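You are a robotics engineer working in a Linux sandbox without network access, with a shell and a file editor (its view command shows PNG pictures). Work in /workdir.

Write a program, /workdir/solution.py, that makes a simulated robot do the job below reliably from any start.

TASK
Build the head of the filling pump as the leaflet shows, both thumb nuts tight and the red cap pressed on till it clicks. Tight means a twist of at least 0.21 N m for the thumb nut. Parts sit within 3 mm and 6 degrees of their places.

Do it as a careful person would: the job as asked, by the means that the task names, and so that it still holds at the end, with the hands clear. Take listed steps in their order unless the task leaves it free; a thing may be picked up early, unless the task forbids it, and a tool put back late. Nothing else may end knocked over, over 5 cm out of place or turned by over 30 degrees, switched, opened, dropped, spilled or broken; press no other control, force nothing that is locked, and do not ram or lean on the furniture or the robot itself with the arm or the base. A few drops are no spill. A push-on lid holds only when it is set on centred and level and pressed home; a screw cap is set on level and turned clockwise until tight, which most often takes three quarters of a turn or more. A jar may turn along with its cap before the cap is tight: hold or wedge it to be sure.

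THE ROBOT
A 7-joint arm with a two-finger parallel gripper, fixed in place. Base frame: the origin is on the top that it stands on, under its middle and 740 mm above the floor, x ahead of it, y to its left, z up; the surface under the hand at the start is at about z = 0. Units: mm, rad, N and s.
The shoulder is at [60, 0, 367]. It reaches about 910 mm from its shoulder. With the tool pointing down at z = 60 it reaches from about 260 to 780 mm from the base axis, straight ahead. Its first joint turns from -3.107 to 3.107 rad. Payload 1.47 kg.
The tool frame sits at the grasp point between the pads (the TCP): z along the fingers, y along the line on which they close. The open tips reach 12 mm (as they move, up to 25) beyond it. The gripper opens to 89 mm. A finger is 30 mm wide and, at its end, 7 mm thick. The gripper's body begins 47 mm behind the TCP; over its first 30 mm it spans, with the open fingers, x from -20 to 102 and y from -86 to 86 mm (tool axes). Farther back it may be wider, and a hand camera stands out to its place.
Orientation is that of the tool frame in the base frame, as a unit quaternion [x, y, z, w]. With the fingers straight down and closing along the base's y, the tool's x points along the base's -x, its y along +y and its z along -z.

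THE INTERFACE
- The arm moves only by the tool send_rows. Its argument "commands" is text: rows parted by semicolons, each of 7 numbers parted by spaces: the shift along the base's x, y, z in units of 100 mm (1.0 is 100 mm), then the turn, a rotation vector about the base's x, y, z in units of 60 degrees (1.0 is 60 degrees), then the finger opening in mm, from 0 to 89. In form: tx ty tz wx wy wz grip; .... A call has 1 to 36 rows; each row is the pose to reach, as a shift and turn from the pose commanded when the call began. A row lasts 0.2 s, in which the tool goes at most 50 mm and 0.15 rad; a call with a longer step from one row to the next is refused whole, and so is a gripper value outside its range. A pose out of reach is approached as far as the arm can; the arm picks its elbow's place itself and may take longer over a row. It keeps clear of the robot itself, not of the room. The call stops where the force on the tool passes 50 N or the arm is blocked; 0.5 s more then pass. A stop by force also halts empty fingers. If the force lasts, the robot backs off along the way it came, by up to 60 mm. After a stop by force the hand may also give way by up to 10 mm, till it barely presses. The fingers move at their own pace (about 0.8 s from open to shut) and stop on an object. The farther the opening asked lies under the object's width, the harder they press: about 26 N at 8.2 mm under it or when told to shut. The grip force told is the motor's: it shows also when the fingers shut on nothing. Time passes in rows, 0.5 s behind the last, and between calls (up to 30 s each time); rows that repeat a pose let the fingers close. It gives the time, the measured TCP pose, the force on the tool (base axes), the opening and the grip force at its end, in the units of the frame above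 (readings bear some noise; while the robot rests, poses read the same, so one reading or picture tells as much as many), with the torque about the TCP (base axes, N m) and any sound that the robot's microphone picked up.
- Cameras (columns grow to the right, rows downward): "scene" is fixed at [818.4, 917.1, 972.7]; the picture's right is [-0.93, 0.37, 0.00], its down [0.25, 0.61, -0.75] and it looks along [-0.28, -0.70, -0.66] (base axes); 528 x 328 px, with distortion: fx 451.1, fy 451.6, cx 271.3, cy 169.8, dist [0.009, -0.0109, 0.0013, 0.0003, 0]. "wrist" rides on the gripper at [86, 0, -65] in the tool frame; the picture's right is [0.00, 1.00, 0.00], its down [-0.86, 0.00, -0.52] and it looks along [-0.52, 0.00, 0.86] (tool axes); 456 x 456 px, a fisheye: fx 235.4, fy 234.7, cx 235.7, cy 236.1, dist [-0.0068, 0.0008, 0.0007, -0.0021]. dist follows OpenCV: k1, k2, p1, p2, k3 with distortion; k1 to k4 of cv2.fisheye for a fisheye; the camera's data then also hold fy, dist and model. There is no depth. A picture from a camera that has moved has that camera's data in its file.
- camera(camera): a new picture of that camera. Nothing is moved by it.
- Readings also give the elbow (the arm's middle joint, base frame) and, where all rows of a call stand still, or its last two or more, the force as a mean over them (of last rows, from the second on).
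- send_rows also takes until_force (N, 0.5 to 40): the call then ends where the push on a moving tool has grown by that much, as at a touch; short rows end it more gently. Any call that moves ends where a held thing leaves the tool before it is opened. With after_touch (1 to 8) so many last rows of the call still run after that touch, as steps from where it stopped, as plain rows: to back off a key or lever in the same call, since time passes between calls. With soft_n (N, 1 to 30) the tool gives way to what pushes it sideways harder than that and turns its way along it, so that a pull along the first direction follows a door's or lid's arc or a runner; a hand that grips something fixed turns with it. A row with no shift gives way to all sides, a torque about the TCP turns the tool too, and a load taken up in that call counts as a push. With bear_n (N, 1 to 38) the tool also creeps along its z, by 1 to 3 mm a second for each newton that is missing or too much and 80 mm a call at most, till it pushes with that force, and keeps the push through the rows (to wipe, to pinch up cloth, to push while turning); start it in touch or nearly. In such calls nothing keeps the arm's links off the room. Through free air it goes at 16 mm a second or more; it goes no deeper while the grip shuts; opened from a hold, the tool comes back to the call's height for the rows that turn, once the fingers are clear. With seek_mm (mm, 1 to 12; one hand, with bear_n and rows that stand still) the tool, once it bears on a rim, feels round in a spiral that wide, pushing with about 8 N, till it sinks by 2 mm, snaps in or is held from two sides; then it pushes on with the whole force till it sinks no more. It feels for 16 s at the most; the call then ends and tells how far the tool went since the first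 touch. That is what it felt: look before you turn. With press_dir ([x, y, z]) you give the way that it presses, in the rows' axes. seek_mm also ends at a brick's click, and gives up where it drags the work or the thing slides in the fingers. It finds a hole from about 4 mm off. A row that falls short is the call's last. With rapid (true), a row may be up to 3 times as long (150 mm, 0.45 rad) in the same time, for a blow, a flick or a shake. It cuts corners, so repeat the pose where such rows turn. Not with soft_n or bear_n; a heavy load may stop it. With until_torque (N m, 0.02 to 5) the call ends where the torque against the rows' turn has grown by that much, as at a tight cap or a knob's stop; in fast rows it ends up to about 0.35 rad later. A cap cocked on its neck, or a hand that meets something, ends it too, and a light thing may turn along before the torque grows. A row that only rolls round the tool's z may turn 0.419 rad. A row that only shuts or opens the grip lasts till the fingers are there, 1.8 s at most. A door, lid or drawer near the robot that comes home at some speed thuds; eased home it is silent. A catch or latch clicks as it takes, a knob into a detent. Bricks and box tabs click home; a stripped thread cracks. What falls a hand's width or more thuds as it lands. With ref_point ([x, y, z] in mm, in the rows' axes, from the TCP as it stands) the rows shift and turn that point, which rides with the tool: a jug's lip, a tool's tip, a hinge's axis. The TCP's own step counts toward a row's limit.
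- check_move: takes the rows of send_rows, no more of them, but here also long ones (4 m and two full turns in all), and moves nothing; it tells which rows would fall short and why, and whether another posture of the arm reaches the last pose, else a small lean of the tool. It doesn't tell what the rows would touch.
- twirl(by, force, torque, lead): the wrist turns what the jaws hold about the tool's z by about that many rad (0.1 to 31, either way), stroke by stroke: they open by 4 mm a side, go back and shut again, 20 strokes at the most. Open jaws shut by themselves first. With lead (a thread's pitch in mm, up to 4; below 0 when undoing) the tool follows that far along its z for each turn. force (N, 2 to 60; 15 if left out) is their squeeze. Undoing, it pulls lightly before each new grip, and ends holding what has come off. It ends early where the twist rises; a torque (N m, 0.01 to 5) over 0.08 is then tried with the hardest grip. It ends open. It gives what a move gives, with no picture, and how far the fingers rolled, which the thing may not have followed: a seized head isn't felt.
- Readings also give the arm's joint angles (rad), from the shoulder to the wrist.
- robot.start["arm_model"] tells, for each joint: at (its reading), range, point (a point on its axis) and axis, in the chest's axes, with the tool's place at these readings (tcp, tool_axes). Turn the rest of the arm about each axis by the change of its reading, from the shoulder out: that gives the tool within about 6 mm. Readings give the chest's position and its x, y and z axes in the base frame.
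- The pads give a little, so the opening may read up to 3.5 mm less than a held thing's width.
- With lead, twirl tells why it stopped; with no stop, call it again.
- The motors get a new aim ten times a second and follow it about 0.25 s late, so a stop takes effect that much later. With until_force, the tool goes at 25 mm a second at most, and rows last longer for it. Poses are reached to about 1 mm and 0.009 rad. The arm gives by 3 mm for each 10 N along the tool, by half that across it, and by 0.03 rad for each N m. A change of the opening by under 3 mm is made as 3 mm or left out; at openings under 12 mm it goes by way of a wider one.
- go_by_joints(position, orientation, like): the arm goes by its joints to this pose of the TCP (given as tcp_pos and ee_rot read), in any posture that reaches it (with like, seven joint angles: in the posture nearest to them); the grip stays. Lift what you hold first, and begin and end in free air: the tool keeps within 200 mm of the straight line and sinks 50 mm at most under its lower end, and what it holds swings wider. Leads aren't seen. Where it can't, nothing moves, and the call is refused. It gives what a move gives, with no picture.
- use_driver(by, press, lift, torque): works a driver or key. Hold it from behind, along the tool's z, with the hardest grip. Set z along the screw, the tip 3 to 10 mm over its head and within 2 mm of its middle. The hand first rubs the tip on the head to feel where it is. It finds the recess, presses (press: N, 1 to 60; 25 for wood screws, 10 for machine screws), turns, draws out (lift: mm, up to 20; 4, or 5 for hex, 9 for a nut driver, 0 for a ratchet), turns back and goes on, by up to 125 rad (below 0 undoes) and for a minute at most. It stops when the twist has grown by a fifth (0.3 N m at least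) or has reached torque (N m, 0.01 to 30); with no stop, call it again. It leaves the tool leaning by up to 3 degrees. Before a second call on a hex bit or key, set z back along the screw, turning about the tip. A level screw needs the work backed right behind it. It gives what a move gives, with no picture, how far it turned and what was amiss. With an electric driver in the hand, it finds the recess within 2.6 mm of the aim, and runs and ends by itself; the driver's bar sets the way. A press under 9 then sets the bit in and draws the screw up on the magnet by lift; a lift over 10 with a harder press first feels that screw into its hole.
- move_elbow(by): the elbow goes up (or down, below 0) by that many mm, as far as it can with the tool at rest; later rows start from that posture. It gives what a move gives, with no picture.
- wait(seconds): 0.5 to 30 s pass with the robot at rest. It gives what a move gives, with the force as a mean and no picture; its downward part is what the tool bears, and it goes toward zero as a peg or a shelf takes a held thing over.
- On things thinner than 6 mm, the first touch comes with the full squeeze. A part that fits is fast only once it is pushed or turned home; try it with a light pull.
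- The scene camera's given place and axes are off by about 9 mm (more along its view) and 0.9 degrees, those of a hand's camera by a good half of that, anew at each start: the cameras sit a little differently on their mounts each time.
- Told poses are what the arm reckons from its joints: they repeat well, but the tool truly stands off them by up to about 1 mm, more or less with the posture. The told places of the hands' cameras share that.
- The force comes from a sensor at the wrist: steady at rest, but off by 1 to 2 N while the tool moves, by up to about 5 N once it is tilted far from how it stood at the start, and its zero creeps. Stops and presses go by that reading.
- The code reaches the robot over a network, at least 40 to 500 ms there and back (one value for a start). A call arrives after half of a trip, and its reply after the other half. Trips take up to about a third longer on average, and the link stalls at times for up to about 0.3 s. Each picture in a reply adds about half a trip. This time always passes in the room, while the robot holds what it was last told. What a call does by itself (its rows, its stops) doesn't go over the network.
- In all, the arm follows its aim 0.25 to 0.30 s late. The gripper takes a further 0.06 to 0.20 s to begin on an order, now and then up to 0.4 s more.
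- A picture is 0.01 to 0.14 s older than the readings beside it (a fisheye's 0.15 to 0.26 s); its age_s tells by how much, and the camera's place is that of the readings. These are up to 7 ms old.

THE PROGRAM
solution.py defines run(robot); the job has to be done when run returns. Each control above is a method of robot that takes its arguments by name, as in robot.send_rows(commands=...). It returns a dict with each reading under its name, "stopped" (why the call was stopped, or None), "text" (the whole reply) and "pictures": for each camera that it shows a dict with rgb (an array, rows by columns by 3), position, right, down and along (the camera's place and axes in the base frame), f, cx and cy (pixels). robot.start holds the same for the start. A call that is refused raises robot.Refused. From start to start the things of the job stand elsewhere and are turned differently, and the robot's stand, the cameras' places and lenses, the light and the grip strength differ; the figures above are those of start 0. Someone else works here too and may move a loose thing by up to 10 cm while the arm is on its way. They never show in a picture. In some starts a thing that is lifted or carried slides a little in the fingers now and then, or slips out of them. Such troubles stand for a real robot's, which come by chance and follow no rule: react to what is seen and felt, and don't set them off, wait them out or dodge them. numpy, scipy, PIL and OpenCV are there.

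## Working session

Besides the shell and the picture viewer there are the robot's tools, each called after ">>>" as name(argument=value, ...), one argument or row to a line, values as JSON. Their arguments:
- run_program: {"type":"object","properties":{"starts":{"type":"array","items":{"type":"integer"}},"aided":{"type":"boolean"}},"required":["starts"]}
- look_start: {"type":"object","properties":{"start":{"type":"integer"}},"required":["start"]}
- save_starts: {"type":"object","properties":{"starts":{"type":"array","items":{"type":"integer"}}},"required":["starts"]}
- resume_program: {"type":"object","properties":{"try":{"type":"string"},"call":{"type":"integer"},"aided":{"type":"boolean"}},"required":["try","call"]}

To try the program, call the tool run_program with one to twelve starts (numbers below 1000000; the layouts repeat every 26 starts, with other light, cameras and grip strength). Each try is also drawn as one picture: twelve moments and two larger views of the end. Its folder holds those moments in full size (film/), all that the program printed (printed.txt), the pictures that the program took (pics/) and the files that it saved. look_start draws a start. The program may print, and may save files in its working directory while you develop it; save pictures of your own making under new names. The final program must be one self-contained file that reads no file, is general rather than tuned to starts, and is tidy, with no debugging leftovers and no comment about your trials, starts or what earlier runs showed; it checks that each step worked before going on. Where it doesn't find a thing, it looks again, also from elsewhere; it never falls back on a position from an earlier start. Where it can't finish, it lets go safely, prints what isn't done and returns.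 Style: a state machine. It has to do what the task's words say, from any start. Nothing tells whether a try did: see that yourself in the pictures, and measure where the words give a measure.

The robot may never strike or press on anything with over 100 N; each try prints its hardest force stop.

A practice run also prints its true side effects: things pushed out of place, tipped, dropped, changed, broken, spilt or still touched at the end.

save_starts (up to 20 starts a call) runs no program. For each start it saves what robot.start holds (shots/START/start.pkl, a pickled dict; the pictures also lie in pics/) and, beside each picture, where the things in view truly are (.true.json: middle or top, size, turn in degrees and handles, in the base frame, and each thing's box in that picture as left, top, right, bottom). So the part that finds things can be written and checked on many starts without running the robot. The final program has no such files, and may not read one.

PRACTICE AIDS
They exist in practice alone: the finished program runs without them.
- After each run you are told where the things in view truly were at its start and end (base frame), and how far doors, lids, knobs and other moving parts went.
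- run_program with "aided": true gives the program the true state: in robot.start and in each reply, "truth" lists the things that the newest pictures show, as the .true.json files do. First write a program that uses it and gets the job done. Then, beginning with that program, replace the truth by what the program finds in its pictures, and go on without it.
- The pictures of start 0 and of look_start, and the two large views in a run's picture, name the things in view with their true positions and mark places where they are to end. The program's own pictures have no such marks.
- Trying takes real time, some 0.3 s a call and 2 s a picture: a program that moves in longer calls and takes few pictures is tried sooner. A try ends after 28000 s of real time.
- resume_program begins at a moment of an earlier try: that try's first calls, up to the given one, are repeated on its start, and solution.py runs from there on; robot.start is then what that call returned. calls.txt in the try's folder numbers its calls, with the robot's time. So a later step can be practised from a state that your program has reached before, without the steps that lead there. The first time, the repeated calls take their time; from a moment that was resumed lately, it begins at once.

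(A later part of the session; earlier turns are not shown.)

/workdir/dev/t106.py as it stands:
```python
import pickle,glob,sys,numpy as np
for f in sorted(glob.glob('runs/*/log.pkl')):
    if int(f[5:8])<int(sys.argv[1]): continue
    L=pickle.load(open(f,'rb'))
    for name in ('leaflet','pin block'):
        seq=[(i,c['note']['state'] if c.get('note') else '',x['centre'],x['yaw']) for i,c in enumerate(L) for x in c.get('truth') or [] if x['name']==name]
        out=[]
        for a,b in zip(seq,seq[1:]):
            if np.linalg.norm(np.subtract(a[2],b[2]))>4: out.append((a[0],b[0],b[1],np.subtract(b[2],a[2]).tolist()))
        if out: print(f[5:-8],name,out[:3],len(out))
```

```bash
cd /workdir; grep -E "DROP|Setback|spot|CRASH|REFUSED|add |== drag|limit|truth" runs/031_start187/trace.txt | cut -c1-190 | tail -n +12 | head -110
```

```text
 33   81    truth ('b nut', (424.0, -461.0, 8.0), 0)
 33   81    add thumb nut [424 -461 8] zaxis [0.0 -0.0 1.0] b 0.46
137  250 Setback: the roller has gone
148  265    spot [423 106 11] sight oller 1.06 [467 182 11] l0 off (2, 0) | oller 1.05 [467 182 11] l0 off (2, 0) | oller -0.00 [316 -7 11] l0 off (243, 0)
148  265    truth ('oller', (469.0, 183.0, 11.0), 0)
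158  286    spot [467 182 11] sight oller 1.00 [468 183 11] l0 off (1, 0) | oller -0.00 [526 52 11] l0 off (143, 0) | oller -0.01 [316 -7 11] l0 off (244, 0)
158  286    truth ('oller', (469.0, 183.0, 11.0), 0)
158  286    add roller [468 183 11] zaxis [-0.0 -0.0 1.0] b 0.67
169  308    DROP roller carry [450 174 113]
175  316 Setback: the roller slipped out
184  328    spot [450 174 11] sight oller 0.98 [404 216 11] l0 off (1, 0) | oller 0.97 [404 216 11] l0 off (1, 0) | oller 0.00 [526 52 11] l0 off (205, 0)
184  328    truth ('oller', (404.0, 217.0, 11.0), 180)
194  345    spot [404 216 11] sight oller 1.03 [404 216 11] l0 off (1, 0) | oller 1.03 [404 216 11] l0 off (1, 0) | oller 0.00 [527 51 11] l0 off (207, 0)
194  345    truth ('oller', (404.0, 217.0, 11.0), 180)
194  345    add roller [404 216 11] zaxis [0.0 0.0 1.0] b 0.69
302  528    DROP curved track grasp [201 -120 1]
407  694    DROP thumb nut insert [474 -28 176]
413  702 Setback: the thumb nut slipped out
422  717    spot [474 -28 162] sight b nut 0.71 [474 -28 149] l0 off (1, 0) | b nut 0.46 [474 -27 150] l0 off (1, 0) | b nut 0.40 [474 -28 149] l0 off (1, 0)
422  717    truth ('b nut', (474.0, -27.0, 150.0), 0)
422  717    add thumb nut [474 -28 149] zaxis [0.0 0.0 1.0] b 0.30
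433  748 Setback: the thumb nut slipped out
442  763    spot [473 -28 160] sight b nut 0.66 [474 -28 149] l0 off (1, 0) | b nut 0.53 [474 -28 151] l0 off (2, 0) | b nut 0.39 [474 -28 149] l0 off (1, 0)
442  763    truth ('b nut', (474.0, -27.0, 149.0), 0)
442  763    add thumb nut [474 -28 149] zaxis [0.0 0.0 1.0] b 0.29
453  790 Setback: the thumb nut slipped out
462  805    spot [474 -26 160] sight b nut 0.67 [474 -28 149] l0 off (1, 0) | b nut 0.48 [475 -28 151] l0 off (2, 0) | b nut 0.37 [474 -28 149] l0 off (1, 0)
462  805    truth ('b nut', (474.0, -27.0, 149.0), 0)
462  805    add thumb nut [474 -28 149] zaxis [0.0 0.0 1.0] b 0.28
473  834 Setback: the thumb nut slipped out
482  849    spot [473 -30 160] sight b nut 0.74 [474 -28 149] l0 off (1, 0) | b nut 0.44 [475 -28 149] l0 off (1, 0) | b nut 0.43 [474 -28 149] l0 off (1, 0)
482  849    truth ('b nut', (474.0, -27.0, 149.0), 0)
482  849    add thumb nut [474 -28 149] zaxis [0.0 0.0 1.0] b 0.32
492  875 Setback: the thumb nut slipped out
501  890    spot [473 -30 160] sight b nut 0.70 [474 -28 149] l0 off (1, 0) | b nut 0.48 [474 -28 150] l0 off (1, 0) | b nut 0.48 [474 -28 150] l0 off (2, 0)
501  890    truth ('b nut', (474.0, -27.0, 149.0), 0)
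501  890    add thumb nut [474 -28 149] zaxis [0.0 0.0 1.0] b 0.32
512  916 Setback: the thumb nut slipped out
521  931    spot [473 -29 162] sight b nut 0.68 [474 -28 149] l0 off (1, 0) | b nut 0.46 [474 -28 150] l0 off (2, 0) | b nut 0.39 [474 -28 149] l0 off (1, 0)
521  931    truth ('b nut', (474.0, -27.0, 149.0), 0)
521  931    add thumb nut [474 -28 149] zaxis [0.0 0.0 1.0] b 0.29
532  960 Setback: the thumb nut slipped out
541  974    spot [473 -29 161] sight b nut 0.66 [474 -28 149] l0 off (1, 0) | b nut 0.48 [474 -28 151] l0 off (2, 0) | b nut 0.45 [474 -28 150] l0 off (1, 0)
541  974    truth ('b nut', (474.0, -27.0, 149.0), 0)
541  974    add thumb nut [474 -28 149] zaxis [0.0 0.0 1.0] b 0.26
550  998    send_rows  [475.9 -27.4 180.2] F [-2.8 0.9 -0.6] T [-0.110 0.090 0.010] gap 28.1 23.2 stopped in row 4: the force on the tool passed its limit at    
554 1002 Setback: the thumb nut slipped out
563 1017    spot [477 -29 162] sight b nut 0.69 [474 -28 149] l0 off (1, 0) | b nut 0.51 [474 -28 151] l0 off (2, 0) | b nut 0.39 [474 -28 149] l0 off (1, 0)
563 1017    truth ('b nut', (474.0, -27.0, 149.0), 0)
563 1017    add thumb nut [474 -28 149] zaxis [0.0 0.0 1.0] b 0.29
572 1041    send_rows  [476.4 -28.2 182.8] F [0.1 0.1 4.7] T [-0.140 0.040 0.000] gap 17.9 0.5 stopped in row 4: the force on the tool passed its limit at    
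574 1044 Setback: the thumb nut slipped out
583 1060    spot [471 -29 160] sight b nut 0.72 [474 -28 149] l0 off (1, 0) | b nut 0.48 [474 -28 150] l0 off (2, 0) | b nut 0.41 [474 -28 149] l0 off (1, 0)
583 1060    truth ('b nut', (474.0, -27.0, 149.0), 0)
583 1060    add thumb nut [474 -28 149] zaxis [0.0 0.0 1.0] b 0.31
594 1087 Setback: the thumb nut slipped out
603 1102    spot [473 -30 162] sight b nut 0.75 [474 -28 149] l0 off (1, 0) | b nut 0.51 [475 -28 150] l0 off (2, 0) | b nut 0.44 [474 -28 149] l0 off (1, 0)
603 1102    truth ('b nut', (474.0, -27.0, 149.0), 0)
603 1102    add thumb nut [474 -28 149] zaxis [0.0 0.0 1.0] b 0.33
614 1128 Setback: the thumb nut slipped out
623 1144    spot [472 -29 160] sight b nut 0.70 [474 -28 149] l0 off (1, 0) | b nut 0.45 [474 -28 150] l0 off (1, 0) | b nut 0.38 [474 -28 149] l0 off (1, 0)
623 1144    truth ('b nut', (474.0, -27.0, 149.0), 0)
623 1144    add thumb nut [474 -28 149] zaxis [0.0 0.0 1.0] b 0.29
632 1170    send_rows  [476.1 -27.4 179.7] F [-0.5 1.6 -0.4] T [-0.080 0.130 0.010] gap 28.1 22.7 stopped in row 4: the force on the tool passed its limit at    
636 1175 Setback: the thumb nut slipped out
645 1190    spot [475 -26 161] sight b nut 0.68 [474 -28 149] l0 off (1, 0) | b nut 0.50 [475 -28 151] l0 off (2, 0) | b nut 0.38 [474 -28 149] l0 off (1, 0)
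645 1190    truth ('b nut', (474.0, -27.0, 149.0), 0)
645 1190    add thumb nut [474 -28 149] zaxis [0.0 0.0 1.0] b 0.29
656 1219 Setback: the thumb nut slipped out
748 1321 Setback: the thumb nut does not go in
755 1339 Setback: the thumb nut had to be set aside
755 1339 Setback: the thumb nut is nowhere to be seen
764 1355    spot [473 -29 162] sight b nut 0.69 [474 -28 149] l0 off (1, 0) | b nut 0.48 [474 -28 151] l0 off (2, 0) | b nut 0.42 [474 -28 152] l0 off (3, 0)
764 1355    truth ('b nut', (474.0, -27.0, 149.0), 0) ('b nut', (287.0, -299.0, 8.0), 0)
764 1355    add thumb nut [474 -28 149] zaxis [0.0 0.0 1.0] b 0.28
764 1355    add thumb nut [474 -28 158] zaxis [0.0 -0.0 -1.0] b 0.23
778 1406 Setback: the thumb nut slipped out
789 1425    spot [474 -28 168] sight b nut 0.70 [474 -28 149] l0 off (358, 0) | b nut -0.04 [404 -137 131] l0 off (235, 0) | b nut -0.07 [474 -28 149] l0 off (358, 0)
789 1425    truth ('b nut', (287.0, -299.0, 8.0), 0)
799 1446    spot [359 -139 70] sight b nut 0.68 [287 -299 8] l0 off (0, 0) | b nut 0.00 [341 -153 17] l48 off (156, 48) | b nut -0.05 [348 -154 14] l90 off (157, 90)
799 1446    truth ('b nut', (287.0, -299.0, 8.0), 0)
810 1469    spot [287 -299 8] sight b nut 0.70 [286 -299 8] l0 off (1, 0) | b nut 0.69 [286 -299 8] l0 off (1, 0) | b nut 0.69 [286 -299 8] l0 off (1, 0)
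810 1469    truth ('b nut', (287.0, -299.0, 8.0), 0)
810 1469    add thumb nut [286 -299 8] zaxis [0.0 0.0 1.0] b 0.47
822 1496 Setback: the thumb nut slipped out
831 1512    spot [473 -29 160] sight b nut 0.67 [474 -28 149] l0 off (1, 0) | b nut 0.50 [474 -28 150] l0 off (2, 0) | b nut 0.39 [474 -28 149] l0 off (1, 0)
831 1512    truth ('b nut', (474.0, -27.0, 149.0), 0)
831 1512    add thumb nut [474 -28 149] zaxis [0.0 0.0 1.0] b 0.30
841 1536 Setback: the thumb nut slipped out
850 1551    spot [474 -30 162] sight b nut 0.69 [474 -28 149] l0 off (1, 0) | b nut 0.46 [474 -28 150] l0 off (2, 0) | b nut 0.38 [474 -28 149] l0 off (1, 0)
850 1551    truth ('b nut', (474.0, -27.0, 149.0), 0)
850 1551    add thumb nut [474 -28 149] zaxis [0.0 0.0 1.0] b 0.28
861 1574 Setback: the thumb nut slipped out
870 1589    spot [473 -29 159] sight b nut 0.74 [474 -28 149] l0 off (1, 0) | b nut 0.50 [474 -28 151] l0 off (2, 0) | b nut 0.48 [474 -28 151] l0 off (3, 0)
870 1589    truth ('b nut', (474.0, -27.0, 149.0), 0)
870 1589    add thumb nut [474 -28 149] zaxis [0.0 0.0 1.0] b 0.33
881 1614 Setback: the thumb nut slipped out
```

```bash
cd /workdir; sed -n 1,110p src/10_geometry.py; cat src/40_arm.py
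```

```text
# ---------------------------------------------------------------- geometry

UP = np.array([0.0, 0.0, 1.0])


def unit(v):
    v = np.asarray(v, float)
    return v / np.maximum(np.linalg.norm(v, axis=-1, keepdims=True), 1e-9)


def wrap(angle, period=2 * np.pi):
    return (angle + period / 2) % period - period / 2


def turn(vector):
    return Rotation.from_rotvec(vector).as_matrix()


def polar(radius, angle, z=0.0):
    angle = np.asarray(angle, float)
    return np.stack([radius * np.cos(angle), radius * np.sin(angle), z + 0 * angle], -1)


class Pose:
    """A rigid frame: origin p and axes R (as columns)."""

    def __init__(self, p=(0, 0, 0), R=None):
        self.p = np.array(p, float)
        self.R = np.eye(3) if R is None else np.array(R, float)

    @staticmethod
    def flat(x, y, z=0.0, yaw=0.0):
        return Pose((x, y, z), turn(UP * yaw))

    def __matmul__(self, other):
        return Pose(self(other.p), self.R @ other.R)

    def __call__(self, points):
        return np.asarray(points, float) @ self.R.T + self.p

    def local(self, points):
        return (np.asarray(points, float) - self.p) @ self.R

    def inverse(self):
        return Pose(-self.p @ self.R, self.R.T)

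    def shifted(self, by):
        return Pose(self.p + by, self.R)

    def nudged(self, step):
        """This frame shifted by step[:3] and turned by step[3:], both in its own axes."""
        return self @ Pose(step[:3], turn(step[3:]))

    def apart(self, other):
        """Distance and angle to another frame."""
        return np.linalg.norm(self.p - other.p), Rotation.from_matrix(self.R.T @ other.R).magnitude()

    @property
    def yaw(self):
        return np.arctan2(self.R[1, 0], self.R[0, 0])

    @property
    def lean(self):
        return np.arccos(np.clip(self.R[2, 2], -1, 1))


def between(a, b, share):
    twist = Rotation.from_matrix(b.R @ a.R.T).as_rotvec()
    return Pose(a.p + share * (b.p - a.p), turn(share * twist) @ a.R)


def strides(start, end, length, angle=0.06):
    """The frames that lead from start to end in steps of at most this length and angle."""
    count = int(np.max(np.divide(start.apart(end), (length, angle)))) + 1
    return [between(start, end, (i + 1) / count) for i in range(count)]


def spread(low, high, count):
    count = max(1, int(count))
    return low + (high - low) * (np.arange(count) + 0.5) / count


def edge_rows(points, tangents, beside):
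    """Edges are rows of a point, its tangent and a small step off the solid's flank."""
    return np.stack(np.broadcast_arrays(points, tangents, beside), 1)


class Block:
    """A box between limits on the axes of a frame, with upright holes (x, radius); `edges`: those that pictures show."""

    def __init__(self, xs, ys, zs, frame=Pose(), edges="top side foot", holes=()):
        low, high = np.sort([xs, ys, zs]).T
        self.frame = frame @ Pose((low + high) / 2)
        self.half = (high - low) / 2
        self.shown, self.holes = edges.split(), holes

    def distance(self, points):
        q = self.frame.local(points)
        x, y, z = np.moveaxis(np.abs(q) - self.half, -1, 0)
        outside = np.hypot(np.hypot(np.maximum(x, 0), np.maximum(y, 0)), np.maximum(z, 0))
        solid = outside + np.minimum(np.maximum(np.maximum(x, y), z), 0)
        holes = (radius - np.hypot(q[..., 0] - at, q[..., 1]) for at, radius in self.holes)
        return functools.reduce(np.maximum, holes, solid)

    def hides(self, points, eye):
        start, ways = self.frame.local(eye), (points - eye) @ self.frame.R + 1e-9
        a, b = (-self.half - start) / ways, (self.half - start) / ways
        enter = functools.reduce(np.maximum, np.minimum(a, b).T, 0).T
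        leave = functools.reduce(np.minimum, np.maximum(a, b).T, 1).T
        return enter < leave - 0.003
# ---------------------------------------------------------------- the controls

class Stuck(Exception):
    """A move could not be planned, was refused or did not get where it should."""


class Arm:
    """The robot's controls in terms of frames, and its latest readings."""

    def __init__(self, robot):
        self.robot = robot
        self.limits = np.array(robot.start["arm_model"]["range"])
        self.mount = np.zeros(6)
        self.note(robot.start)
        self.opening = self.gap
        self.first_view = View(robot.start["pictures"]["wrist"], self.tool, self.gap, self.mount)
        self.camera = self.tool.inverse() @ self.first_view.told

    def note(self, reply):
        self.tool = Pose(reply["tcp_pos"], Rotation.from_quat(reply["ee_rot"]).as_matrix())
        self.gap, self.joints = reply["finger_gap"], np.array(reply["joint angles"])
        self.stopped, self.heard = reply["stopped"] or "", str(reply.get("heard") or "")
        return reply

    def call(self, control, **arguments):
        try:
            return getattr(self.robot, control)(**arguments)
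        except self.robot.Refused as refusal:
            raise Stuck(str(refusal)) from refusal

    def look(self):
        return View(self.call("camera", camera="wrist")["pictures"]["wrist"], self.tool, self.gap, self.mount)

    def send(self, frames, **options):
        """Goes through the frames, a row each. True unless it was stopped or fell short."""
        for first in range(0, len(frames), 36):
            rows = [[*(frame.p - self.tool.p) / 100,
                     *Rotation.from_matrix(frame.R @ self.tool.R.T).as_rotvec() * 3 / np.pi, self.opening]
                    for frame in frames[first:first + 36]]
            commands = "; ".join(" ".join(f"{value:.5f}" for value in row) for row in rows)
            self.note(self.call("send_rows", commands=commands, **options))
            if self.stopped or self.tool.apart(frames[first + len(rows) - 1])[0] > 4:
                return False
        return True

    def move(self, target, step=15.0, **options):
        """Goes straight to the target, by `step` mm a row."""
        return self.send(strides(self.tool, target, step), **options)

    def shift(self, by, step, **options):
        return self.move(self.tool.shifted(by), step, **options)

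    def trim(self, target):
        """Takes out what a move left between the tool and its target."""
        for _ in range(2):
            distance, angle = self.tool.apart(target)
            if distance > 0.3 or angle > 0.006:
                self.move(target, 3.0, until_force=8)

    def fingers(self, opening):
        self.opening = float(np.clip(opening, 0, 89))
        self.send([self.tool] * 2)

    def swing(self, joints):
        """Goes to a posture joint by joint, or else takes the tool along the same way by rows."""
        target = chain(joints)[2]
        try:
            self.note(self.call("go_by_joints", position=target.p.tolist(), like=joints.tolist(),
                                orientation=Rotation.from_matrix(target.R).as_quat().tolist()))
        except Stuck:
            count = int(np.abs(joints - self.joints).sum() / 0.04) + 2
            self.send([chain(stop)[2] for stop in np.linspace(self.joints, joints, count)[1:]])
        return not self.stopped and self.tool.apart(target)[0] < 8

    def twirl(self, **options):
        reply = self.note(self.call("twirl", **options))
        self.opening = self.gap
        return reply["text"]
```

```bash
cd /workdir; for s in 182 183; do echo "=== $s"; grep -E "DROP|Setback|CRASH|REFUSED|add |== drag|limit|truth" runs/031_start$s/trace.txt | cut -c1-170 | tail -n +12 | head -75; done
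```

```text
=== 182
 44  104    add thumb nut [459 -117 8] zaxis [0.0 0.0 1.0] b 0.49
 55  127    truth ('b nut', (364.0, -270.0, 8.0), 0)
 55  127    add thumb nut [362 -271 8] zaxis [0.0 0.0 1.0] b 0.38
 74  171 Setback: the thumb nut had to be set aside
 84  184    truth ('b nut', (302.0, 179.0, 8.0), 0)
 84  184    add thumb nut [300 177 8] zaxis [0.0 0.0 1.0] b 0.46
 94  210    DROP roller pin grasp [578 69 91]
101  220 Setback: the roller pin slipped out
113  239    truth ('r pin', (580.0, 70.0, 26.0), 0)
113  239    add roller pin [580 68 26] zaxis [0.0 0.0 1.0] b 0.15
221  438 Setback: the roller slipped out
231  453    truth ('oller', (554.0, -133.0, 11.0), 180)
241  477    truth ('oller', (554.0, -133.0, 11.0), 180)
241  477    add roller [554 -132 11] zaxis [0.0 0.0 1.0] b 0.43
303  592    DROP rotor star carry [669 65 170]
309  601 Setback: the rotor star slipped out
318  616    truth (' star', (666.0, 70.0, 9.0), 0)
318  616    add rotor star [665 68 9] zaxis [0.0 0.0 1.0] b 0.56
358  695    DROP curved track carry [115 -399 151]
364  704 Setback: the curved track slipped out
373  718    truth ('track', (94.0, -444.0, 29.0), 0)
373  718    add curved track [94 -444 29] zaxis [0.0 0.0 1.0] b 0.42
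408  804    DROP tube guide grasp [544 345 91]
415  814 Setback: the tube guide slipped out
424  830    truth ('guide', (553.0, 356.0, 21.0), 0)
424  830    add tube guide [551 354 21] zaxis [0.0 0.0 1.0] b 0.40
458  904    DROP cover carry [277 -243 168]
464  913 Setback: the cover slipped out
474  926 CRASH Traceback (most recent call last):
474  926 Setback: index 0 is out of bounds for axis 0 with size 0
487  948 CRASH Traceback (most recent call last):
487  948 Setback: index 0 is out of bounds for axis 0 with size 0
498  970 CRASH Traceback (most recent call last):
498  970 Setback: index 0 is out of bounds for axis 0 with size 0
511 1000    truth ('cover', (281.0, -245.0, 10.0), 0)
527 1035    truth ('cover', (281.0, -245.0, 10.0), 0)
534 1052    truth ('cover', (281.0, -245.0, 10.0), 0)
544 1070 CRASH Traceback (most recent call last):
544 1070 Setback: index 0 is out of bounds for axis 0 with size 0
557 1094    truth ('cover', (281.0, -245.0, 10.0), 0)
566 1113    truth ('cover', (281.0, -245.0, 10.0), 0)
578 1137 CRASH Traceback (most recent call last):
578 1137 Setback: index 0 is out of bounds for axis 0 with size 0
590 1159    truth ('cover', (281.0, -245.0, 10.0), 0)
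595 1166 CRASH Traceback (most recent call last):
595 1166 Setback: index 0 is out of bounds for axis 0 with size 0
595 1166 Setback: the cover is nowhere to be seen
609 1189 CRASH Traceback (most recent call last):
609 1189 Setback: index 0 is out of bounds for axis 0 with size 0
622 1213 CRASH Traceback (most recent call last):
622 1213 Setback: index 0 is out of bounds for axis 0 with size 0
633 1236 CRASH Traceback (most recent call last):
633 1236 Setback: index 0 is out of bounds for axis 0 with size 0
646 1268    truth ('cover', (281.0, -245.0, 10.0), 0)
662 1302    truth ('cover', (281.0, -245.0, 10.0), 0)
669 1318    truth ('cover', (281.0, -245.0, 10.0), 0)
681 1337 CRASH Traceback (most recent call last):
681 1337 Setback: index 0 is out of bounds for axis 0 with size 0
694 1361    truth ('cover', (281.0, -245.0, 10.0), 0)
703 1380    truth ('cover', (281.0, -245.0, 10.0), 0)
716 1404 CRASH Traceback (most recent call last):
716 1404 Setback: index 0 is out of bounds for axis 0 with size 0
728 1422    truth ('cover', (281.0, -245.0, 10.0), 0)
733 1432 CRASH Traceback (most recent call last):
733 1432 Setback: index 0 is out of bounds for axis 0 with size 0
733 1432 Setback: the cover is nowhere to be seen
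=== 183
 32   87    DROP roller pin insert [374 -90 112]
 38   96 Setback: the roller pin slipped out
 47  114    truth ('r pin', (374.0, -91.0, 97.0), 0)
 47  114    add roller pin [374 -91 97] zaxis [0.0 0.0 1.0] b 0.21
203  393    DROP rotor star carry [790 36 125]
209  402 Setback: the rotor star slipped out
219  422    truth (' star', (791.0, 45.0, 9.0), 0)
219  422    add rotor star [787 35 9] zaxis [0.0 0.0 1.0] b 0.69
253  498    DROP curved track grasp [146 -268 77]
260  508 Setback: the curved track slipped out
270  524    truth ('track', (177.0, -332.0, 38.0), 81)
280  569    truth ('track', (177.0, -332.0, 38.0), 81)
280  569    add curved track [177 -330 39] zaxis [0.6 -0.8 0.1] b 0.36
298  636 Setback: the curved track had to be set aside
308  650    truth ('track', (81.0, -299.0, 29.0), 180)
308  650    add curved track [81 -297 29] zaxis [0.0 0.0 1.0] b 0.61
386  803    DROP cover insert [391 -109 170]
392  812 Setback: the cover slipped out
401  831 CRASH Traceback (most recent call last):
401  831 Setback: index 0 is out of bounds for axis 0 with size 0
412  860    truth ('cover', (387.0, -103.0, 158.0), 14) ('cover', (384.0, -101.0, 154.0), 45)
425  884 CRASH Traceback (most recent call last):
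425  884 Setback: index 0 is out of bounds for axis 0 with size 0
435  902    truth ('cover', (384.0, -101.0, 154.0), 45)
439  915    truth ('cover', (384.0, -101.0, 154.0), 45)
449  932 CRASH Traceback (most recent call last):
449  932 Setback: index 0 is out of bounds for axis 0 with size 0
461  960    truth ('cover', (384.0, -101.0, 154.0), 45)
475  990    truth ('cover', (384.0, -101.0, 154.0), 45)
489 1014    truth ('cover', (384.0, -101.0, 154.0), 45)
498 1034    truth ('cover', (384.0, -101.0, 154.0), 45)
511 1057    truth ('cover', (384.0, -101.0, 154.0), 45)
520 1078    truth ('cover', (384.0, -101.0, 154.0), 45)
520 1078 Setback: the cover is nowhere to be seen
530 1100 CRASH Traceback (most recent call last):
530 1100 Setback: index 0 is out of bounds for axis 0 with size 0
541 1127    truth ('cover', (384.0, -100.0, 153.0), 46) ('cover', (386.0, -103.0, 158.0), 15) ('cover', (384.0, -101.0, 154.0), 45)
554 1152 CRASH Traceback (most recent call last):
554 1152 Setback: index 0 is out of bounds for axis 0 with size 0
565 1171    truth ('cover', (384.0, -100.0, 153.0), 46)
569 1184    truth ('cover', (384.0, -100.0, 153.0), 46)
579 1201 CRASH Traceback (most recent call last):
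579 1201 Setback: index 0 is out of bounds for axis 0 with size 0
591 1230    truth ('cover', (384.0, -100.0, 153.0), 46)
605 1261    truth ('cover', (384.0, -100.0, 153.0), 46)
619 1284    truth ('cover', (384.0, -100.0, 153.0), 46)
628 1304    truth ('cover', (384.0, -100.0, 153.0), 46)
641 1328    truth ('cover', (384.0, -100.0, 153.0), 46)
650 1349    truth ('cover', (384.0, -100.0, 153.0), 46)
650 1349 Setback: the cover is nowhere to be seen
```

```bash
cd /workdir; grep -m1 -A22 CRASH runs/031_start182/trace.txt | cut -c1-200; grep -c CRASH runs/031_start*/trace.txt runs/029_start*/trace.txt runs/027_start*/trace.txt | grep -v ":0"; cat src/25_finding.py
```

```text
474  926 CRASH Traceback (most recent call last):
  File "solution.py", line 1574, in run
    state = state()
  File "solution.py", line 2038, in g
    r=f(self)
  File "solution.py", line 1812, in inspect
    sightings, spots = self.table.sight_around(views, self.spot), [self.spot, *self.table.inspected]
                       ~~~~~~~~~~~~~~~~~~~~~~~^^^^^^^^^^^^^^^^^^
  File "solution.py", line 2066, in _sightings
    F=sorted(_sg(self,views,spot),key=lambda x:-x[0])
             ~~~^^^^^^^^^^^^^^^^^
  File "solution.py", line 1468, in sight_around
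    parts = seated + search_upright(kind, rest, chart, 2) + search_fallen(kind, views, spots, bodies)
                                                            ~~~~~~~~~~~~~^^^^^^^^^^^^^^^^^^^^^^^^^^^^
  File "solution.py", line 914, in search_fallen
    found += orient_any_way(kind, views, spot)
             ~~~~~~~~~~~~~~^^^^^^^^^^^^^^^^^^^
  File "solution.py", line 878, in orient_any_way
    found = orient(kind, views, spot, Rotation.random(2000 // len(kind.alike), 0).as_matrix(), 1.0)
  File "solution.py", line 867, in orient
    pixels, normals = view.trace(edges[spread(0, len(edges), 60).astype(int)], pose)
                                 ~~~~~^^^^^^^^^^^^^^^^^^^^^^^^^^^^^^^^^^^^^^^
IndexError: index 0 is out of bounds for axis 0 with size 0
runs/031_start178/trace.txt:7
runs/031_start182/trace.txt:12
runs/031_start183/trace.txt:6
# ---------------------------------------------------------------- finding things

def slid(pose, figures):
    """A frame shifted over the table and turned about the upright."""
    return Pose(pose.p + [figures[0], figures[1], 0], turn(UP * figures[2]) @ pose.R)


def fit_on_level(shape, pose, views, others, play=(4, 4, 0.1), reaches=(4, 3, 2, 1.5, 1.5)):
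    return slid(pose, settle(shape, views, lambda figures, view: (slid(pose, figures), view.pose), play, others, reaches))


def support(body, views, others):
    """How well the views bear the body's edges out (-1 to 1), and how many edge points they show."""
    agreement = np.concatenate([view.agreement(body, others) for view in views])
    return agreement.sum() / (len(agreement) + 5), len(agreement)


def find_housing(views, centre, reach, cell):
    chart = Chart(views, centre, reach, cell, ROBOT)
    edges, _, seen = chart.layer(DISC)
    busy = ndimage.uniform_filter(np.abs(edges), int(60 / cell)) > 0.2
    found = chart.matches(HOUSING, Pose(), 2 * np.pi, busy & seen, 1)
    return Body(HOUSING, found[0][1]) if found and found[0][0] > 0.27 else None


def calibrate(spot, near, far):
    """The least support of the near views, and the housing's frame and camera's mounting that make all views agree."""
    play = np.array([10, 10, 0.1, 4, 4, 4, 0.008, 0.008, 0.008])
    marks = HOUSING.wire[::20]
    singles = [(view, body.pose) for view in near if (body := find_housing([view], spot, 150, 2.0))]
    groups = [[(view, other) for view, other in singles if np.all(np.less(pose.apart(other), (35, 0.25)))]
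              for _, pose in singles]
    if not groups:
        return 0.0, None, None
    group = max(groups, key=len)
    targets = [(view, view.pixels(pose(marks), view.told)) for view, pose in group]

    def frames(figures, view):
        return slid(group[0][1], figures), view.told.nudged(figures[3:])

    def misfit(figures, depth):
        misses = [3 * figures / play, [100 * (figures[5] - depth)]]
        for view, pixels in targets:
            pose, camera = frames(figures, view)
            misses.append(0.2 * (view.pixels(pose(marks), camera) - pixels).ravel())
        return np.concatenate(misses)

    def refined(figures, views):
        for reaches in ((5, 4, 3, 3), (3, 2, 2, 1.5)):
            figures = figures + settle(HOUSING, views, lambda f, view: frames(figures + f, view), play, ROBOT, reaches)
        return figures

    def clarity(figures):
        housing = Body(HOUSING, slid(group[0][1], figures))
        return min(view.accord(*view.trace(view.outline(housing), *frames(figures, view))).mean() for view in near)

    rough = [optimize.least_squares(misfit, depth * np.eye(9)[5], x_scale=play, loss="soft_l1", args=[depth]).x
             for depth in range(-21, 22, 7)]
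    best = refined(max((refined(figures, near) for figures in rough), key=clarity), near + far)
    return clarity(best), slid(group[0][1], best), best[3:]


def find_leaflet(views, housing):
    chart = Chart(views, housing.pose((0, 200, 0)), 450, 4.0, [housing])
    behind = housing.pose.local(chart.points())
    wanted = (np.abs(behind[..., 0]) < 220) & (np.abs(behind[..., 1] - 290) < 90)
    found = chart.matches(LEAFLET, Pose.flat(0, 0, 0, housing.pose.yaw - 0.4), 0.8, wanted, 4)
    bodies = [Body(LEAFLET, fit_on_level(LEAFLET, pose, views, [housing])) for _, pose in found]
    return max(bodies, key=lambda body: support(body, views, [housing])[0], default=None)


def closure(body, views, others):
    closed, shown = np.transpose([view.closure(body, others) for view in views])
    return closed @ shown / max(shown @ shown, 1)


def belief(part, views, others):
    """From 0 to about 0.8: how well the views show this part here, by its colour and by edges that end with it."""
    kind, colours = part.kind, []
    for view in views:
        edges = view.outline(Body(kind.painted, part.pose), others)
        pixels = view.pixels(part.pose([edges[:, 0] - 3 * edges[:, 2], edges[:, 0] + 16 * edges[:, 2]]))
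        colours.append(view.sample(view.rgb, pixels) / view.ground)
    likeness = kind.likeness(np.concatenate(colours, 1))
    inside, around = likeness.sum(1) / (likeness.shape[1] + 1)
    blurred = max(0, around - max(0.45, kind.likeness(np.ones(3))))
    beyond = [Body(PIN, part.pose @ Pose(side * kind.height * UP)) for side in SIDES if kind is PIN_KIND]
    edges = closure(part, views, others) - max(0, sum(closure(body, views, others) for body in beyond) / 2)
    return edges * np.clip(0.25 + 1.5 * inside, 0, 1) * max(0, 1 - 3 * blurred)


def contour_fits(kind, poses, views):
    """The cap's edges look alike from all sides, its red patch does not: how well each frame fits that, up to 1."""
    ways, misfits = polar(1, spread(0, 2 * np.pi, 32))[:, :2].T, np.full(len(poses), 0.1)
    for view in views * (kind is CAP_KIND):
        for i, pose in enumerate(poses):
            pixels = view.pixels(pose(kind.shape.wire))
            near = np.linalg.norm(view.red_pixels - pixels.mean(0), axis=1) < 0.8 * np.ptp(pixels, axis=0).max()
            patch = view.red_pixels[near] if near.sum() > 100 else pixels[:, :1] * [1, 0]
            misfits[i] += min(np.abs(np.fft.rfft((patch @ ways).max(0) - (pixels @ ways).max(0))[2:] / 32).sum(), 2)
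    return misfits.min(initial=np.inf) / misfits


def weigh(parts, views, others):
    """(belief, part) pairs for rivals of one kind; one that accounts for fewer edges than another counts for less."""
    counts = [sum(len(part.shape.edges(part.pose.local(view.pose.p))) for view in views) for part in parts]
    fits = contour_fits(parts[0].kind, [part.pose for part in parts], views) if parts else []
    return [(belief(part, views, others) * np.sqrt(count / max(counts)) * fit, part)
            for count, fit, part in zip(counts, fits, parts)]


def search_upright(kind, rest, chart, count):
    """The likeliest parts of this kind that stand upright on the table."""
    edges, colour, _ = chart.layer(4 * np.round(kind.painted.wire[:, 2].max() / 4))
    cue = ndimage.uniform_filter(kind.likeness(colour) * np.abs(edges), int(2 * kind.painted.radius / chart.cell))
    period = 2 * np.pi / kind.folds if kind.folds else 0
    if kind.shape.radius > 30:
        cue[1::2] = cue[:, 1::2] = 0
    wanted = cue > max(0.01, np.sort(cue, None)[-min(cue.size, 20000 if period else 80000)])
    return [Part(kind, fit_on_level(kind.shape, pose, chart.views, chart.bodies))
            for _, pose in chart.matches(kind.shape, rest, period, wanted, count)]


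def suspects(kind, views, centre, bodies, count):
    """Points near something to lie on, at which the views agree on novel edges of this kind's colour."""
    steps, radius = np.arange(-240, 241, 5.0), kind.shape.radius
    points = np.stack(np.meshgrid(centre[0] + steps, centre[1] + steps, np.arange(6, 180, 7.0)), -1).reshape(-1, 3)
    busy = [body for body in bodies if body.shape in (LEAFLET, BACKDROP, STAND, COLUMN)]
    room = points[:, 2].copy()
    for body in bodies:
        near = np.linalg.norm(points - body.middle, axis=1) < body.shape.radius + radius
        distance = body.distance(points[near])
        room[near] = np.minimum(room[near], np.where(distance < 15, -radius, np.inf) if body in busy else distance)
    points = points[(room > 6 - radius / 4) & (room < 0.8 * radius)]
    logs, shown = -np.linalg.norm(points[:, :2] - centre[:2], axis=1) / 150, 0
    for view in views:
        colour = ndimage.maximum_filter(kind.likeness(cv2.blur(view.rgb, (3, 3)) / view.ground), 5)
        cue = np.abs(view.novel) ** 2 * (0.1 + colour)
        for size in (1.2 * radius, 0.6 * radius):
            cue = ndimage.uniform_filter(cue, int(size))
        eye = view.pose.p
        behind = eye + (points - eye) * eye[2] / np.maximum(eye[2] - points[:, 2:], 20)
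        seen = view.sees(points, [body for body in bodies if body.shape is HOUSING]) & view.sees(behind, busy)
        logs, shown = logs + seen * np.log(view.sample(cue.astype(np.float32), view.pixels(points)) + 0.005), shown + seen
    merit = (logs + np.log(0.02)) / (shown + 1)
    points, picks = points[np.argsort(-merit)[:20000]][np.sort(merit)[::-1][:20000] > np.log(0.02)], []
    while len(points) and len(picks) < count:
        picks.append(points[0])
        points = points[np.linalg.norm(points - points[0], axis=1) > 0.8 * radius]
    return picks


def orient(kind, views, spot, attitudes, blur=0.5):
    """For each attitude, the kind's best frame near the spot by the novel edges: (score, frame) pairs, best first."""
    shape, step = kind.shape, max(1.5, kind.shape.radius / 14)
    shifts = step * np.array(list(itertools.product(range(-8, 9), repeat=3)))
    windows = []
    for view in [view for view in views if view.sees(spot[None])[0] and np.linalg.norm(view.pose.p - spot) > shape.radius]:
        moves = np.round(view.pixels(spot + shifts) - view.pixels(spot)).astype(int)
        moves, which = np.unique(moves @ [1, view.size[0]], return_inverse=True)
        windows.append((view, ndimage.gaussian_filter(view.novel, step * blur).ravel(), moves, which))
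    scores, poses = [], []
    for axes in attitudes:
        pose = Pose(spot - axes @ shape.middle, axes)
        pose = pose.shifted((step / 2 - (lowest(Body(shape, pose)) + step / 2) % step) * UP)
        total = -100.0 * (lowest(Body(shape, pose)) + shifts[:, 2] < -2)
        for view, field, moves, which in windows:
            edges = shape.edges(pose.local(view.pose.p))
            pixels, normals = view.trace(edges[spread(0, len(edges), 60).astype(int)], pose)
            cells = np.round(pixels).astype(int) @ [1, view.size[0]]
            accord = (field.take(moves[:, None] + cells, mode="clip") @ facing(normals).astype(np.complex64)).real / 60
            total += (accord[which] - 0.1) * np.sqrt(len(edges))
        scores.append(total.max())
        poses.append(pose.shifted(shifts[np.argmax(total)]))
    return sorted(zip(scores * contour_fits(kind, poses, views), poses), key=lambda pair: -pair[0])


def orient_any_way(kind, views, spot):
    """As orient, for a part that leans anyhow: all attitudes coarsely, then ever finer round the best."""
    found = orient(kind, views, spot, Rotation.random(2000 // len(kind.alike), 0).as_matrix(), 1.0)
    for angle, count in ((0.17, 12), (0.08, 4)):
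        turns = [turn(way) for way in itertools.product((-angle, 0, angle), repeat=3)]
        found = orient(kind, views, spot, [way @ pose.R for _, pose in found[:count] for way in turns])
    return found


def fit_freely(shape, pose, views, others):
    middle = pose @ Pose(shape.middle)

    def frames(figures, view):
        return middle.nudged(figures) @ Pose(-shape.middle), view.pose

    return frames(settle(shape, views, frames, (2, 2, 2, 0.1, 0.1, 0.1), others, (4, 3, 2, 1.5, 1.5)), views[0])[0]


def laid_flat(part, bodies):
    """The frame of the nearest of a part's rests, on the face that it nearly lies on."""
    ups = [part.pose.R @ (rest @ alike).R[2] for rest in part.kind.rests for alike in part.kind.alike]
    axes = Rotation.align_vectors(UP, max(ups, key=lambda up: up[2]))[0].as_matrix() @ part.pose.R
    flat = Body(part.shape, Pose(part.middle - axes @ part.shape.middle, axes))
    drops = np.arange(-4, 4, 0.1)
    plumb = flat.middle * [1, 1, 0] + (lowest(flat) - drops[:, None]) * UP
    solid = np.min([plumb[:, 2], *(body.distance(plumb) for body in bodies)], axis=0) < 0
    return flat.pose.shifted(-drops[np.argmax(solid)] * (solid.any() > solid[0]) * UP)


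def search_fallen(kind, views, spots, bodies):
    """The likeliest ways for a part of this kind to lie near these spots, flat or leaning on something."""
    tried, parts, radius = [], [], kind.shape.radius
    props = [body for body in bodies if body.shape not in (LEAFLET, BACKDROP, COLUMN)]
    found = [pair for spot in spots for pair in orient(kind, views, spot, kind.attitudes)]
    score, likeliest = max(found, key=lambda pair: pair[0])
    spot = likeliest(kind.shape.middle)
    found += orient(kind, views, spot, kind.attitudes)
    if kind.folds and kind.pinches and score < 5 and min(body.distance(spot) for body in props) < radius:
        found += orient_any_way(kind, views, spot)
    found.sort(key=lambda pair: -pair[0])
    for score, pose in found:
        part = Part(kind, pose)
        if score < max(1, 0.5 * found[0][0]) or len(tried) == 7:
            break
        if not any(part.resembles(other, 0.4 * radius, min(0.55, 12 / radius)) for other in tried):
            tried.append(part)
            free = Part(kind, fit_freely(kind.shape, pose, views, bodies))
            flat = Part(kind, fit_on_level(kind.shape, laid_flat(free, bodies), views, bodies))
            leans = not free.resembles(flat, 6, min(0.14, 4 / radius)) and room_round(free, bodies, 3.0) < 2.5
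            parts += [part for part in [flat] + [free] * bool(leans) if min(lowest(part), room_round(part, props, 3.0)) < 2.5]
    return parts


def fit_closely(kind, start, views, others):
    """The part fitted very near this frame, as (support, frame); a round part keeps its axes."""
    figures = settle(kind.shape, views, lambda f, view: (slid(start, f).shifted(f[3] * UP), view.pose),
                     (0.7, 0.7, 0.03 if kind.folds else 1e-4, 0.4), others, (4, 3, 2, 1.5))
    body = Body(kind.shape, slid(start, figures).shifted(figures[3] * UP))
    return support(body, views, others)[0], body.pose


def fit_in_hand(kind, hold, view, others):
    """The held part's frame in the tool's, allowing for its having slid down or, held by its hub, turned."""
    pose = view.tool @ hold
    steady = fit_closely(kind, pose, [view], others)
    twists = np.arange(-0.6, 0.61, 0.1) if kind is STAR_KIND and steady[0] < 0.5 else [0]
    best = max((fit_closely(kind, slid(pose, (0, 0, twist)).shifted(-slide * UP), [view], others)
                for twist in twists for slide in (0, *range(4, 17, 2))), key=lambda fit: fit[0])
    return view.tool.inverse() @ (best if best[0] > max(steady[0] + 0.08, 0.3) else steady)[1]
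```

```bash
cd /workdir; for s in 185 181; do echo "=== $s"; grep -E "DROP|Setback|CRASH|REFUSED|add |== drag|limit|spot|truth" runs/031_start$s/trace.txt | cut -c1-175 | tail -n +12 | head -48; done; python dev/t106.py 31
```

```text
=== 185
 58  133    DROP roller pin insert [367 328 111]
 64  142 Setback: the roller pin slipped out
 74  162    spot [368 328 95] sight r pin 0.87 [367 327 97] l0 off (1, 0) | r pin 0.31 [367 327 97] l0 off (1, 0) | r pin 0.21 [367 328 106] l0 off (9, 0)
 74  162    truth ('r pin', (368.0, 328.0, 97.0), 0)
 74  162    add roller pin [367 327 97] zaxis [0.0 0.0 1.0] b 0.20
131  268    DROP roller carry [535 681 140]
137  277 Setback: the roller slipped out
149  302    spot [536 682 11] sight oller 0.45 [675 611 11] l0 off (0, 0) | oller 0.45 [675 611 11] l0 off (0, 0) | oller 0.37 [678 609 15] l29 off (5, 29)
149  302    truth ('oller', (675.0, 611.0, 11.0), 0)
161  328    spot [284 556 0] sight oller 0.04 [256 404 57] l19 off (470, 19) | oller 0.02 [254 417 57] l17 off (466, 17) | oller 0.00 [256 438 57] l0 off (455, 0)
161  328    truth ('oller', (675.0, 611.0, 11.0), 0)
172  350    spot [514 392 0] sight oller 0.00 [535 177 13] l90 off (456, 90) | oller 0.00 [537 170 13] l90 off (462, 90) | oller -0.00 [536 184 17] l63 off (449, 63)
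172  350    truth ('oller', (675.0, 611.0, 11.0), 0)
188  379    spot [148 318 0] sight oller 0.06 [252 333 61] l29 off (509, 29) | oller -0.00 [245 347 11] l0 off (504, 0) | oller -0.12 [257 355 58] l0 off (492, 0)
188  379    truth ('oller', (675.0, 611.0, 11.0), 0)
197  399    spot [5 597 0] sight oller 0.05 [-115 514 13] l90 off (796, 90) | oller 0.04 [-117 512 11] l0 off (798, 0) | oller 0.03 [-113 511 13] l90 off (795, 90)
197  399    truth ('oller', (675.0, 611.0, 11.0), 0)
209  421    spot [643 141 0] sight oller 0.02 [541 50 13] l90 off (577, 90) | oller -0.00 [471 301 11] l0 off (371, 0) | oller -0.02 [540 43 24] l90 off (584, 90)
209  421    truth ('oller', (675.0, 611.0, 11.0), 0)
222  445    spot [359 139 0] sight oller -0.01 [472 299 11] l0 off (373, 0) | oller -0.03 [135 255 58] l0 off (648, 0)
222  445    truth ('oller', (675.0, 611.0, 11.0), 0)
228  456    spot [-125 273 0] sight oller -0.01 [-54 176 11] l0 off (848, 0) | oller -0.02 [-209 327 11] l0 off (928, 0) | oller -0.04 [-108 276 13] l90 off (851, 90)
228  456    truth ('oller', (675.0, 611.0, 11.0), 0)
245  495    spot [643 -141 0] sight oller 0.05 [636 -360 11] l0 off (972, 0) | oller 0.05 [637 -361 11] l0 off (973, 0) | oller 0.04 [640 -354 13] l90 off (965, 90)
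245  495    truth ('oller', (675.0, 611.0, 11.0), 0)
255  513    spot [359 -139 0] sight oller 0.05 [419 -355 13] l90 off (999, 90) | oller 0.03 [405 -358 13] l90 off (1006, 90) | oller -0.07 [382 -323 13] l90 off (979, 90)
255  513    truth ('oller', (675.0, 611.0, 11.0), 0)
265  532    spot [148 -318 0] sight oller 0.03 [143 -364 13] l90 off (1111, 90) | oller 0.01 [141 -364 13] l90 off (1112, 90) | oller 0.01 [89 -361 13] l90 off (1135, 90)
265  532    truth ('oller', (675.0, 611.0, 11.0), 0)
274  554    spot [514 -392 0] sight oller -0.01 [529 -342 13] l90 off (964, 90) | oller -0.01 [505 -402 13] l90 off (1027, 90) | oller -0.02 [411 -455 11] l0 off (1098, 0)
274  554    truth ('oller', (675.0, 611.0, 11.0), 0)
310  628    spot [284 -556 0] sight oller -0.02 [258 -494 13] l90 off (1181, 90) | oller -0.03 [161 -494 13] l90 off (1219, 90) | oller -0.03 [167 -491 13] l90 off (1213, 90)
310  628    truth ('oller', (675.0, 611.0, 11.0), 0)
319  648    spot [5 -597 0] sight oller 0.07 [11 -491 13] l90 off (1287, 90) | oller 0.02 [-39 -493 13] l90 off (1314, 90) | oller 0.02 [8 -491 13] l90 off (1288, 90)
319  648    truth ('oller', (675.0, 611.0, 11.0), 0)
331  675    DROP roller grasp [245 346 50]
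338  686 Setback: the roller slipped out
351  715    spot [536 682 11] sight oller 0.48 [675 611 11] l0 off (0, 0) | oller 0.48 [675 611 11] l0 off (0, 0) | oller 0.31 [680 606 15] l50 off (8, 50)
351  715    truth ('oller', (244.0, 340.0, 11.0), 0) ('oller', (675.0, 611.0, 11.0), 0)
364  738    spot [245 347 11] sight oller 0.97 [243 340 11] l0 off (1, 0) | oller 0.97 [243 340 11] l0 off (1, 0) | oller 0.02 [241 348 11] l0 off (9, 0)
364  738    truth ('oller', (244.0, 340.0, 11.0), 0) ('oller', (675.0, 611.0, 11.0), 0)
364  738    add roller [243 340 11] zaxis [0.0 0.0 1.0] b 0.65
376  762    spot [284 556 0] sight oller 0.05 [256 407 56] l19 off (468, 19) | oller 0.05 [260 422 50] l90 off (457, 90) | oller 0.02 [256 434 57] l15 off (457, 15)
376  762    truth ('oller', (675.0, 611.0, 11.0), 0)
388  785    spot [514 392 0] sight oller 0.01 [535 167 13] l90 off (466, 90) | oller 0.00 [533 184 17] l64 off (450, 64) | oller -0.00 [536 184 17] l61 off (449, 61)
388  785    truth ('oller', (675.0, 611.0, 11.0), 0)
403  811    spot [148 318 0] sight oller 0.05 [255 308 59] l29 off (520, 29) | oller 0.01 [256 308 59] l0 off (520, 0) | oller -0.01 [243 340 11] l0 off (510, 0)
403  811    truth ('oller', (675.0, 611.0, 11.0), 0)
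=== 181
 34   88 Setback: the roller pin slipped out
 44  107    spot [502 20 87] sight r pin 0.34 [491 31 81] l90 off (1, 0) | r pin 0.28 [490 29 81] l90 off (2, 0) | r pin 0.23 [489 28 88] l62 off (9, 28)
 44  107    truth ('r pin', (491.0, 31.0, 80.0), 90)
 44  107    add roller pin [491 31 81] zaxis [-1.0 0.2 0.0] b 0.23
 49  126 Setback: the hand did not get to the roller pin
 60  148    spot [491 31 81] sight r pin 0.39 [491 31 81] l90 off (1, 0) | r pin 0.12 [480 15 97] l0 off (26, 90) | r pin 0.02 [504 38 93] l59 off (19, 31)
 60  148    truth ('r pin', (491.0, 31.0, 80.0), 90)
 73  172    spot [359 139 0] sight r pin 0.09 [444 69 62] l90 off (63, 0) | r pin 0.08 [451 77 48] l0 off (69, 90) | r pin 0.08 [444 67 47] l0 off (68, 90)
 73  172    truth ('r pin', (491.0, 31.0, 80.0), 90)
 85  200    spot [643 141 0] sight r pin 0.30 [483 32 87] l64 off (10, 26) | r pin 0.09 [495 53 83] l58 off (23, 32) | r pin -0.01 [484 32 87] l90 off (10, 0)
 85  200    truth ('r pin', (491.0, 31.0, 80.0), 90)
 98  226    spot [359 -139 0] sight r pin -0.01 [484 -16 138] l90 off (74, 0) | r pin -0.02 [417 56 22] l0 off (98, 90)
 98  226    truth ('r pin', (491.0, 31.0, 80.0), 90)
109  248    spot [643 -141 0] sight r pin 0.19 [644 -158 18] l45 off (251, 45) | r pin 0.01 [650 -166 9] l72 off (262, 18) | r pin 0.00 [651 -189 22] l0 off (279, 90)
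109  248    truth ('r pin', (491.0, 31.0, 80.0), 90)
119  273    spot [514 392 0] sight r pin 0.24 [348 486 5] l90 off (483, 0) | r pin 0.20 [287 427 5] l90 off (451, 0) | r pin 0.19 [298 437 5] l90 off (456, 0)
119  273    truth ('r pin', (491.0, 31.0, 80.0), 90)
128  293    spot [348 486 5] sight r pin 0.01 [357 508 5] l90 off (501, 0) | r pin -0.00 [374 603 22] l0 off (587, 90) | r pin -0.00 [375 526 5] l90 off (514, 0)
128  293    truth ('r pin', (491.0, 31.0, 80.0), 90)
141  315    spot [514 -392 0] sight r pin 0.17 [380 -255 18] l45 off (313, 45) | r pin 0.11 [383 -261 25] l45 off (316, 45) | r pin -0.15 [372 -242 17] l0 off (304, 90)
141  315    truth ('r pin', (491.0, 31.0, 80.0), 90)
155  339    spot [148 318 0] sight r pin 0.26 [-99 196 22] l0 off (615, 90) | r pin 0.25 [-98 197 22] l0 off (615, 90) | r pin 0.18 [-75 207 5] l90 off (597, 0)
155  339    truth ('r pin', (491.0, 31.0, 80.0), 90)
158  349    spot [-99 196 22] sight r pin 0.41 [-45 200 22] l0 off (565, 90) | r pin 0.29 [-37 209 5] l90 off (562, 0) | r pin 0.19 [-48 180 5] l90 off (565, 0)
158  349    truth ('r pin', (491.0, 31.0, 80.0), 90)
163  356    spot [-45 200 22] sight r pin 0.23 [5 223 5] l90 off (528, 0) | r pin 0.22 [21 212 5] l90 off (509, 0) | r pin -0.07 [48 261 22] l0 off (503, 90)
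163  356    truth ('r pin', (491.0, 31.0, 80.0), 90)
196  417    spot [148 -318 0] sight r pin 0.26 [-38 -124 5] l90 off (556, 0) | r pin 0.25 [-36 -128 5] l90 off (556, 0) | r pin 0.23 [-21 -126 5] l90 off (541, 0)
196  417    truth ('r pin', (491.0, 31.0, 80.0), 90)
206  440    spot [-38 -124 5] sight r pin 0.57 [-259 -261 5] l90 off (808, 0) | r pin 0.57 [-260 -261 5] l90 off (809, 0) | r pin 0.50 [-252 -255 17] l0 off (799, 90)
206  440    truth ('r pin', (491.0, 31.0, 80.0), 90)
216  460    spot [-259 -261 5] sight r pin 0.15 [-213 -286 5] l90 off (776, 0) | r pin 0.12 [-198 -303 16] l0 off (768, 90) | r pin 0.11 [-203 -297 5] l90 off (771, 0)
216  460    truth ('r pin', (491.0, 31.0, 80.0), 90)
230  494    spot [284 556 0] sight r pin 0.21 [239 394 5] l90 off (448, 0) | r pin 0.06 [224 382 5] l90 off (447, 0) | r pin 0.04 [233 391 5] l90 off (449, 0)
230  494    truth ('r pin', (491.0, 31.0, 80.0), 90)
239  515    spot [239 394 5] sight r pin 0.09 [262 410 5] l90 off (449, 0) | r pin 0.05 [240 390 5] l90 off (444, 0) | r pin -0.01 [254 407 5] l90 off (451, 0)
239  515    truth ('r pin', (491.0, 31.0, 80.0), 90)
254  554    spot [284 -556 0] sight r pin 0.11 [221 -744 5] l90 off (824, 0) | r pin 0.04 [219 -746 22] l0 off (825, 90) | r pin -0.01 [251 -749 22] l0 off (818, 90)
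254  554    truth ('r pin', (491.0, 31.0, 80.0), 90)
263  575    spot [-125 273 0] sight r pin 0.16 [-70 234 22] l0 off (600, 90) | r pin 0.16 [-14 271 5] l90 off (564, 0) | r pin -0.02 [-18 338 22] l0 off (597, 90)
263  575    truth ('r pin', (491.0, 31.0, 80.0), 90)
277  602    spot [-125 -273 0] sight r pin 0.07 [-197 -298 5] l90 off (767, 0) | r pin 0.04 [-192 -304 5] l90 off (764, 0) | r pin 0.02 [-209 -288 5] l90 off (773, 0)
277  602    truth ('r pin', (491.0, 31.0, 80.0), 90)
291  631    spot [5 597 0] sight r pin 0.12 [-33 795 22] l0 off (929, 90) | r pin -0.03 [166 722 22] l0 off (766, 90) | r pin -0.10 [-51 401 22] l0 off (659, 90)
291  631    truth ('r pin', (491.0, 31.0, 80.0), 90)
304  665    spot [5 -597 0] sight r pin 0.08 [-40 -465 5] l90 off (730, 0) | r pin 0.03 [-50 -586 22] l0 off (822, 90) | r pin -0.15 [-179 -769 22] l0 off (1045, 90)
304  665    truth ('r pin', (491.0, 31.0, 80.0), 90)
328  716 Setback: the roller pin is nowhere to be seen
031_start179 leaflet [(81, 82, 'inspect', [3.0, -8.0, 0.0])] 1
```

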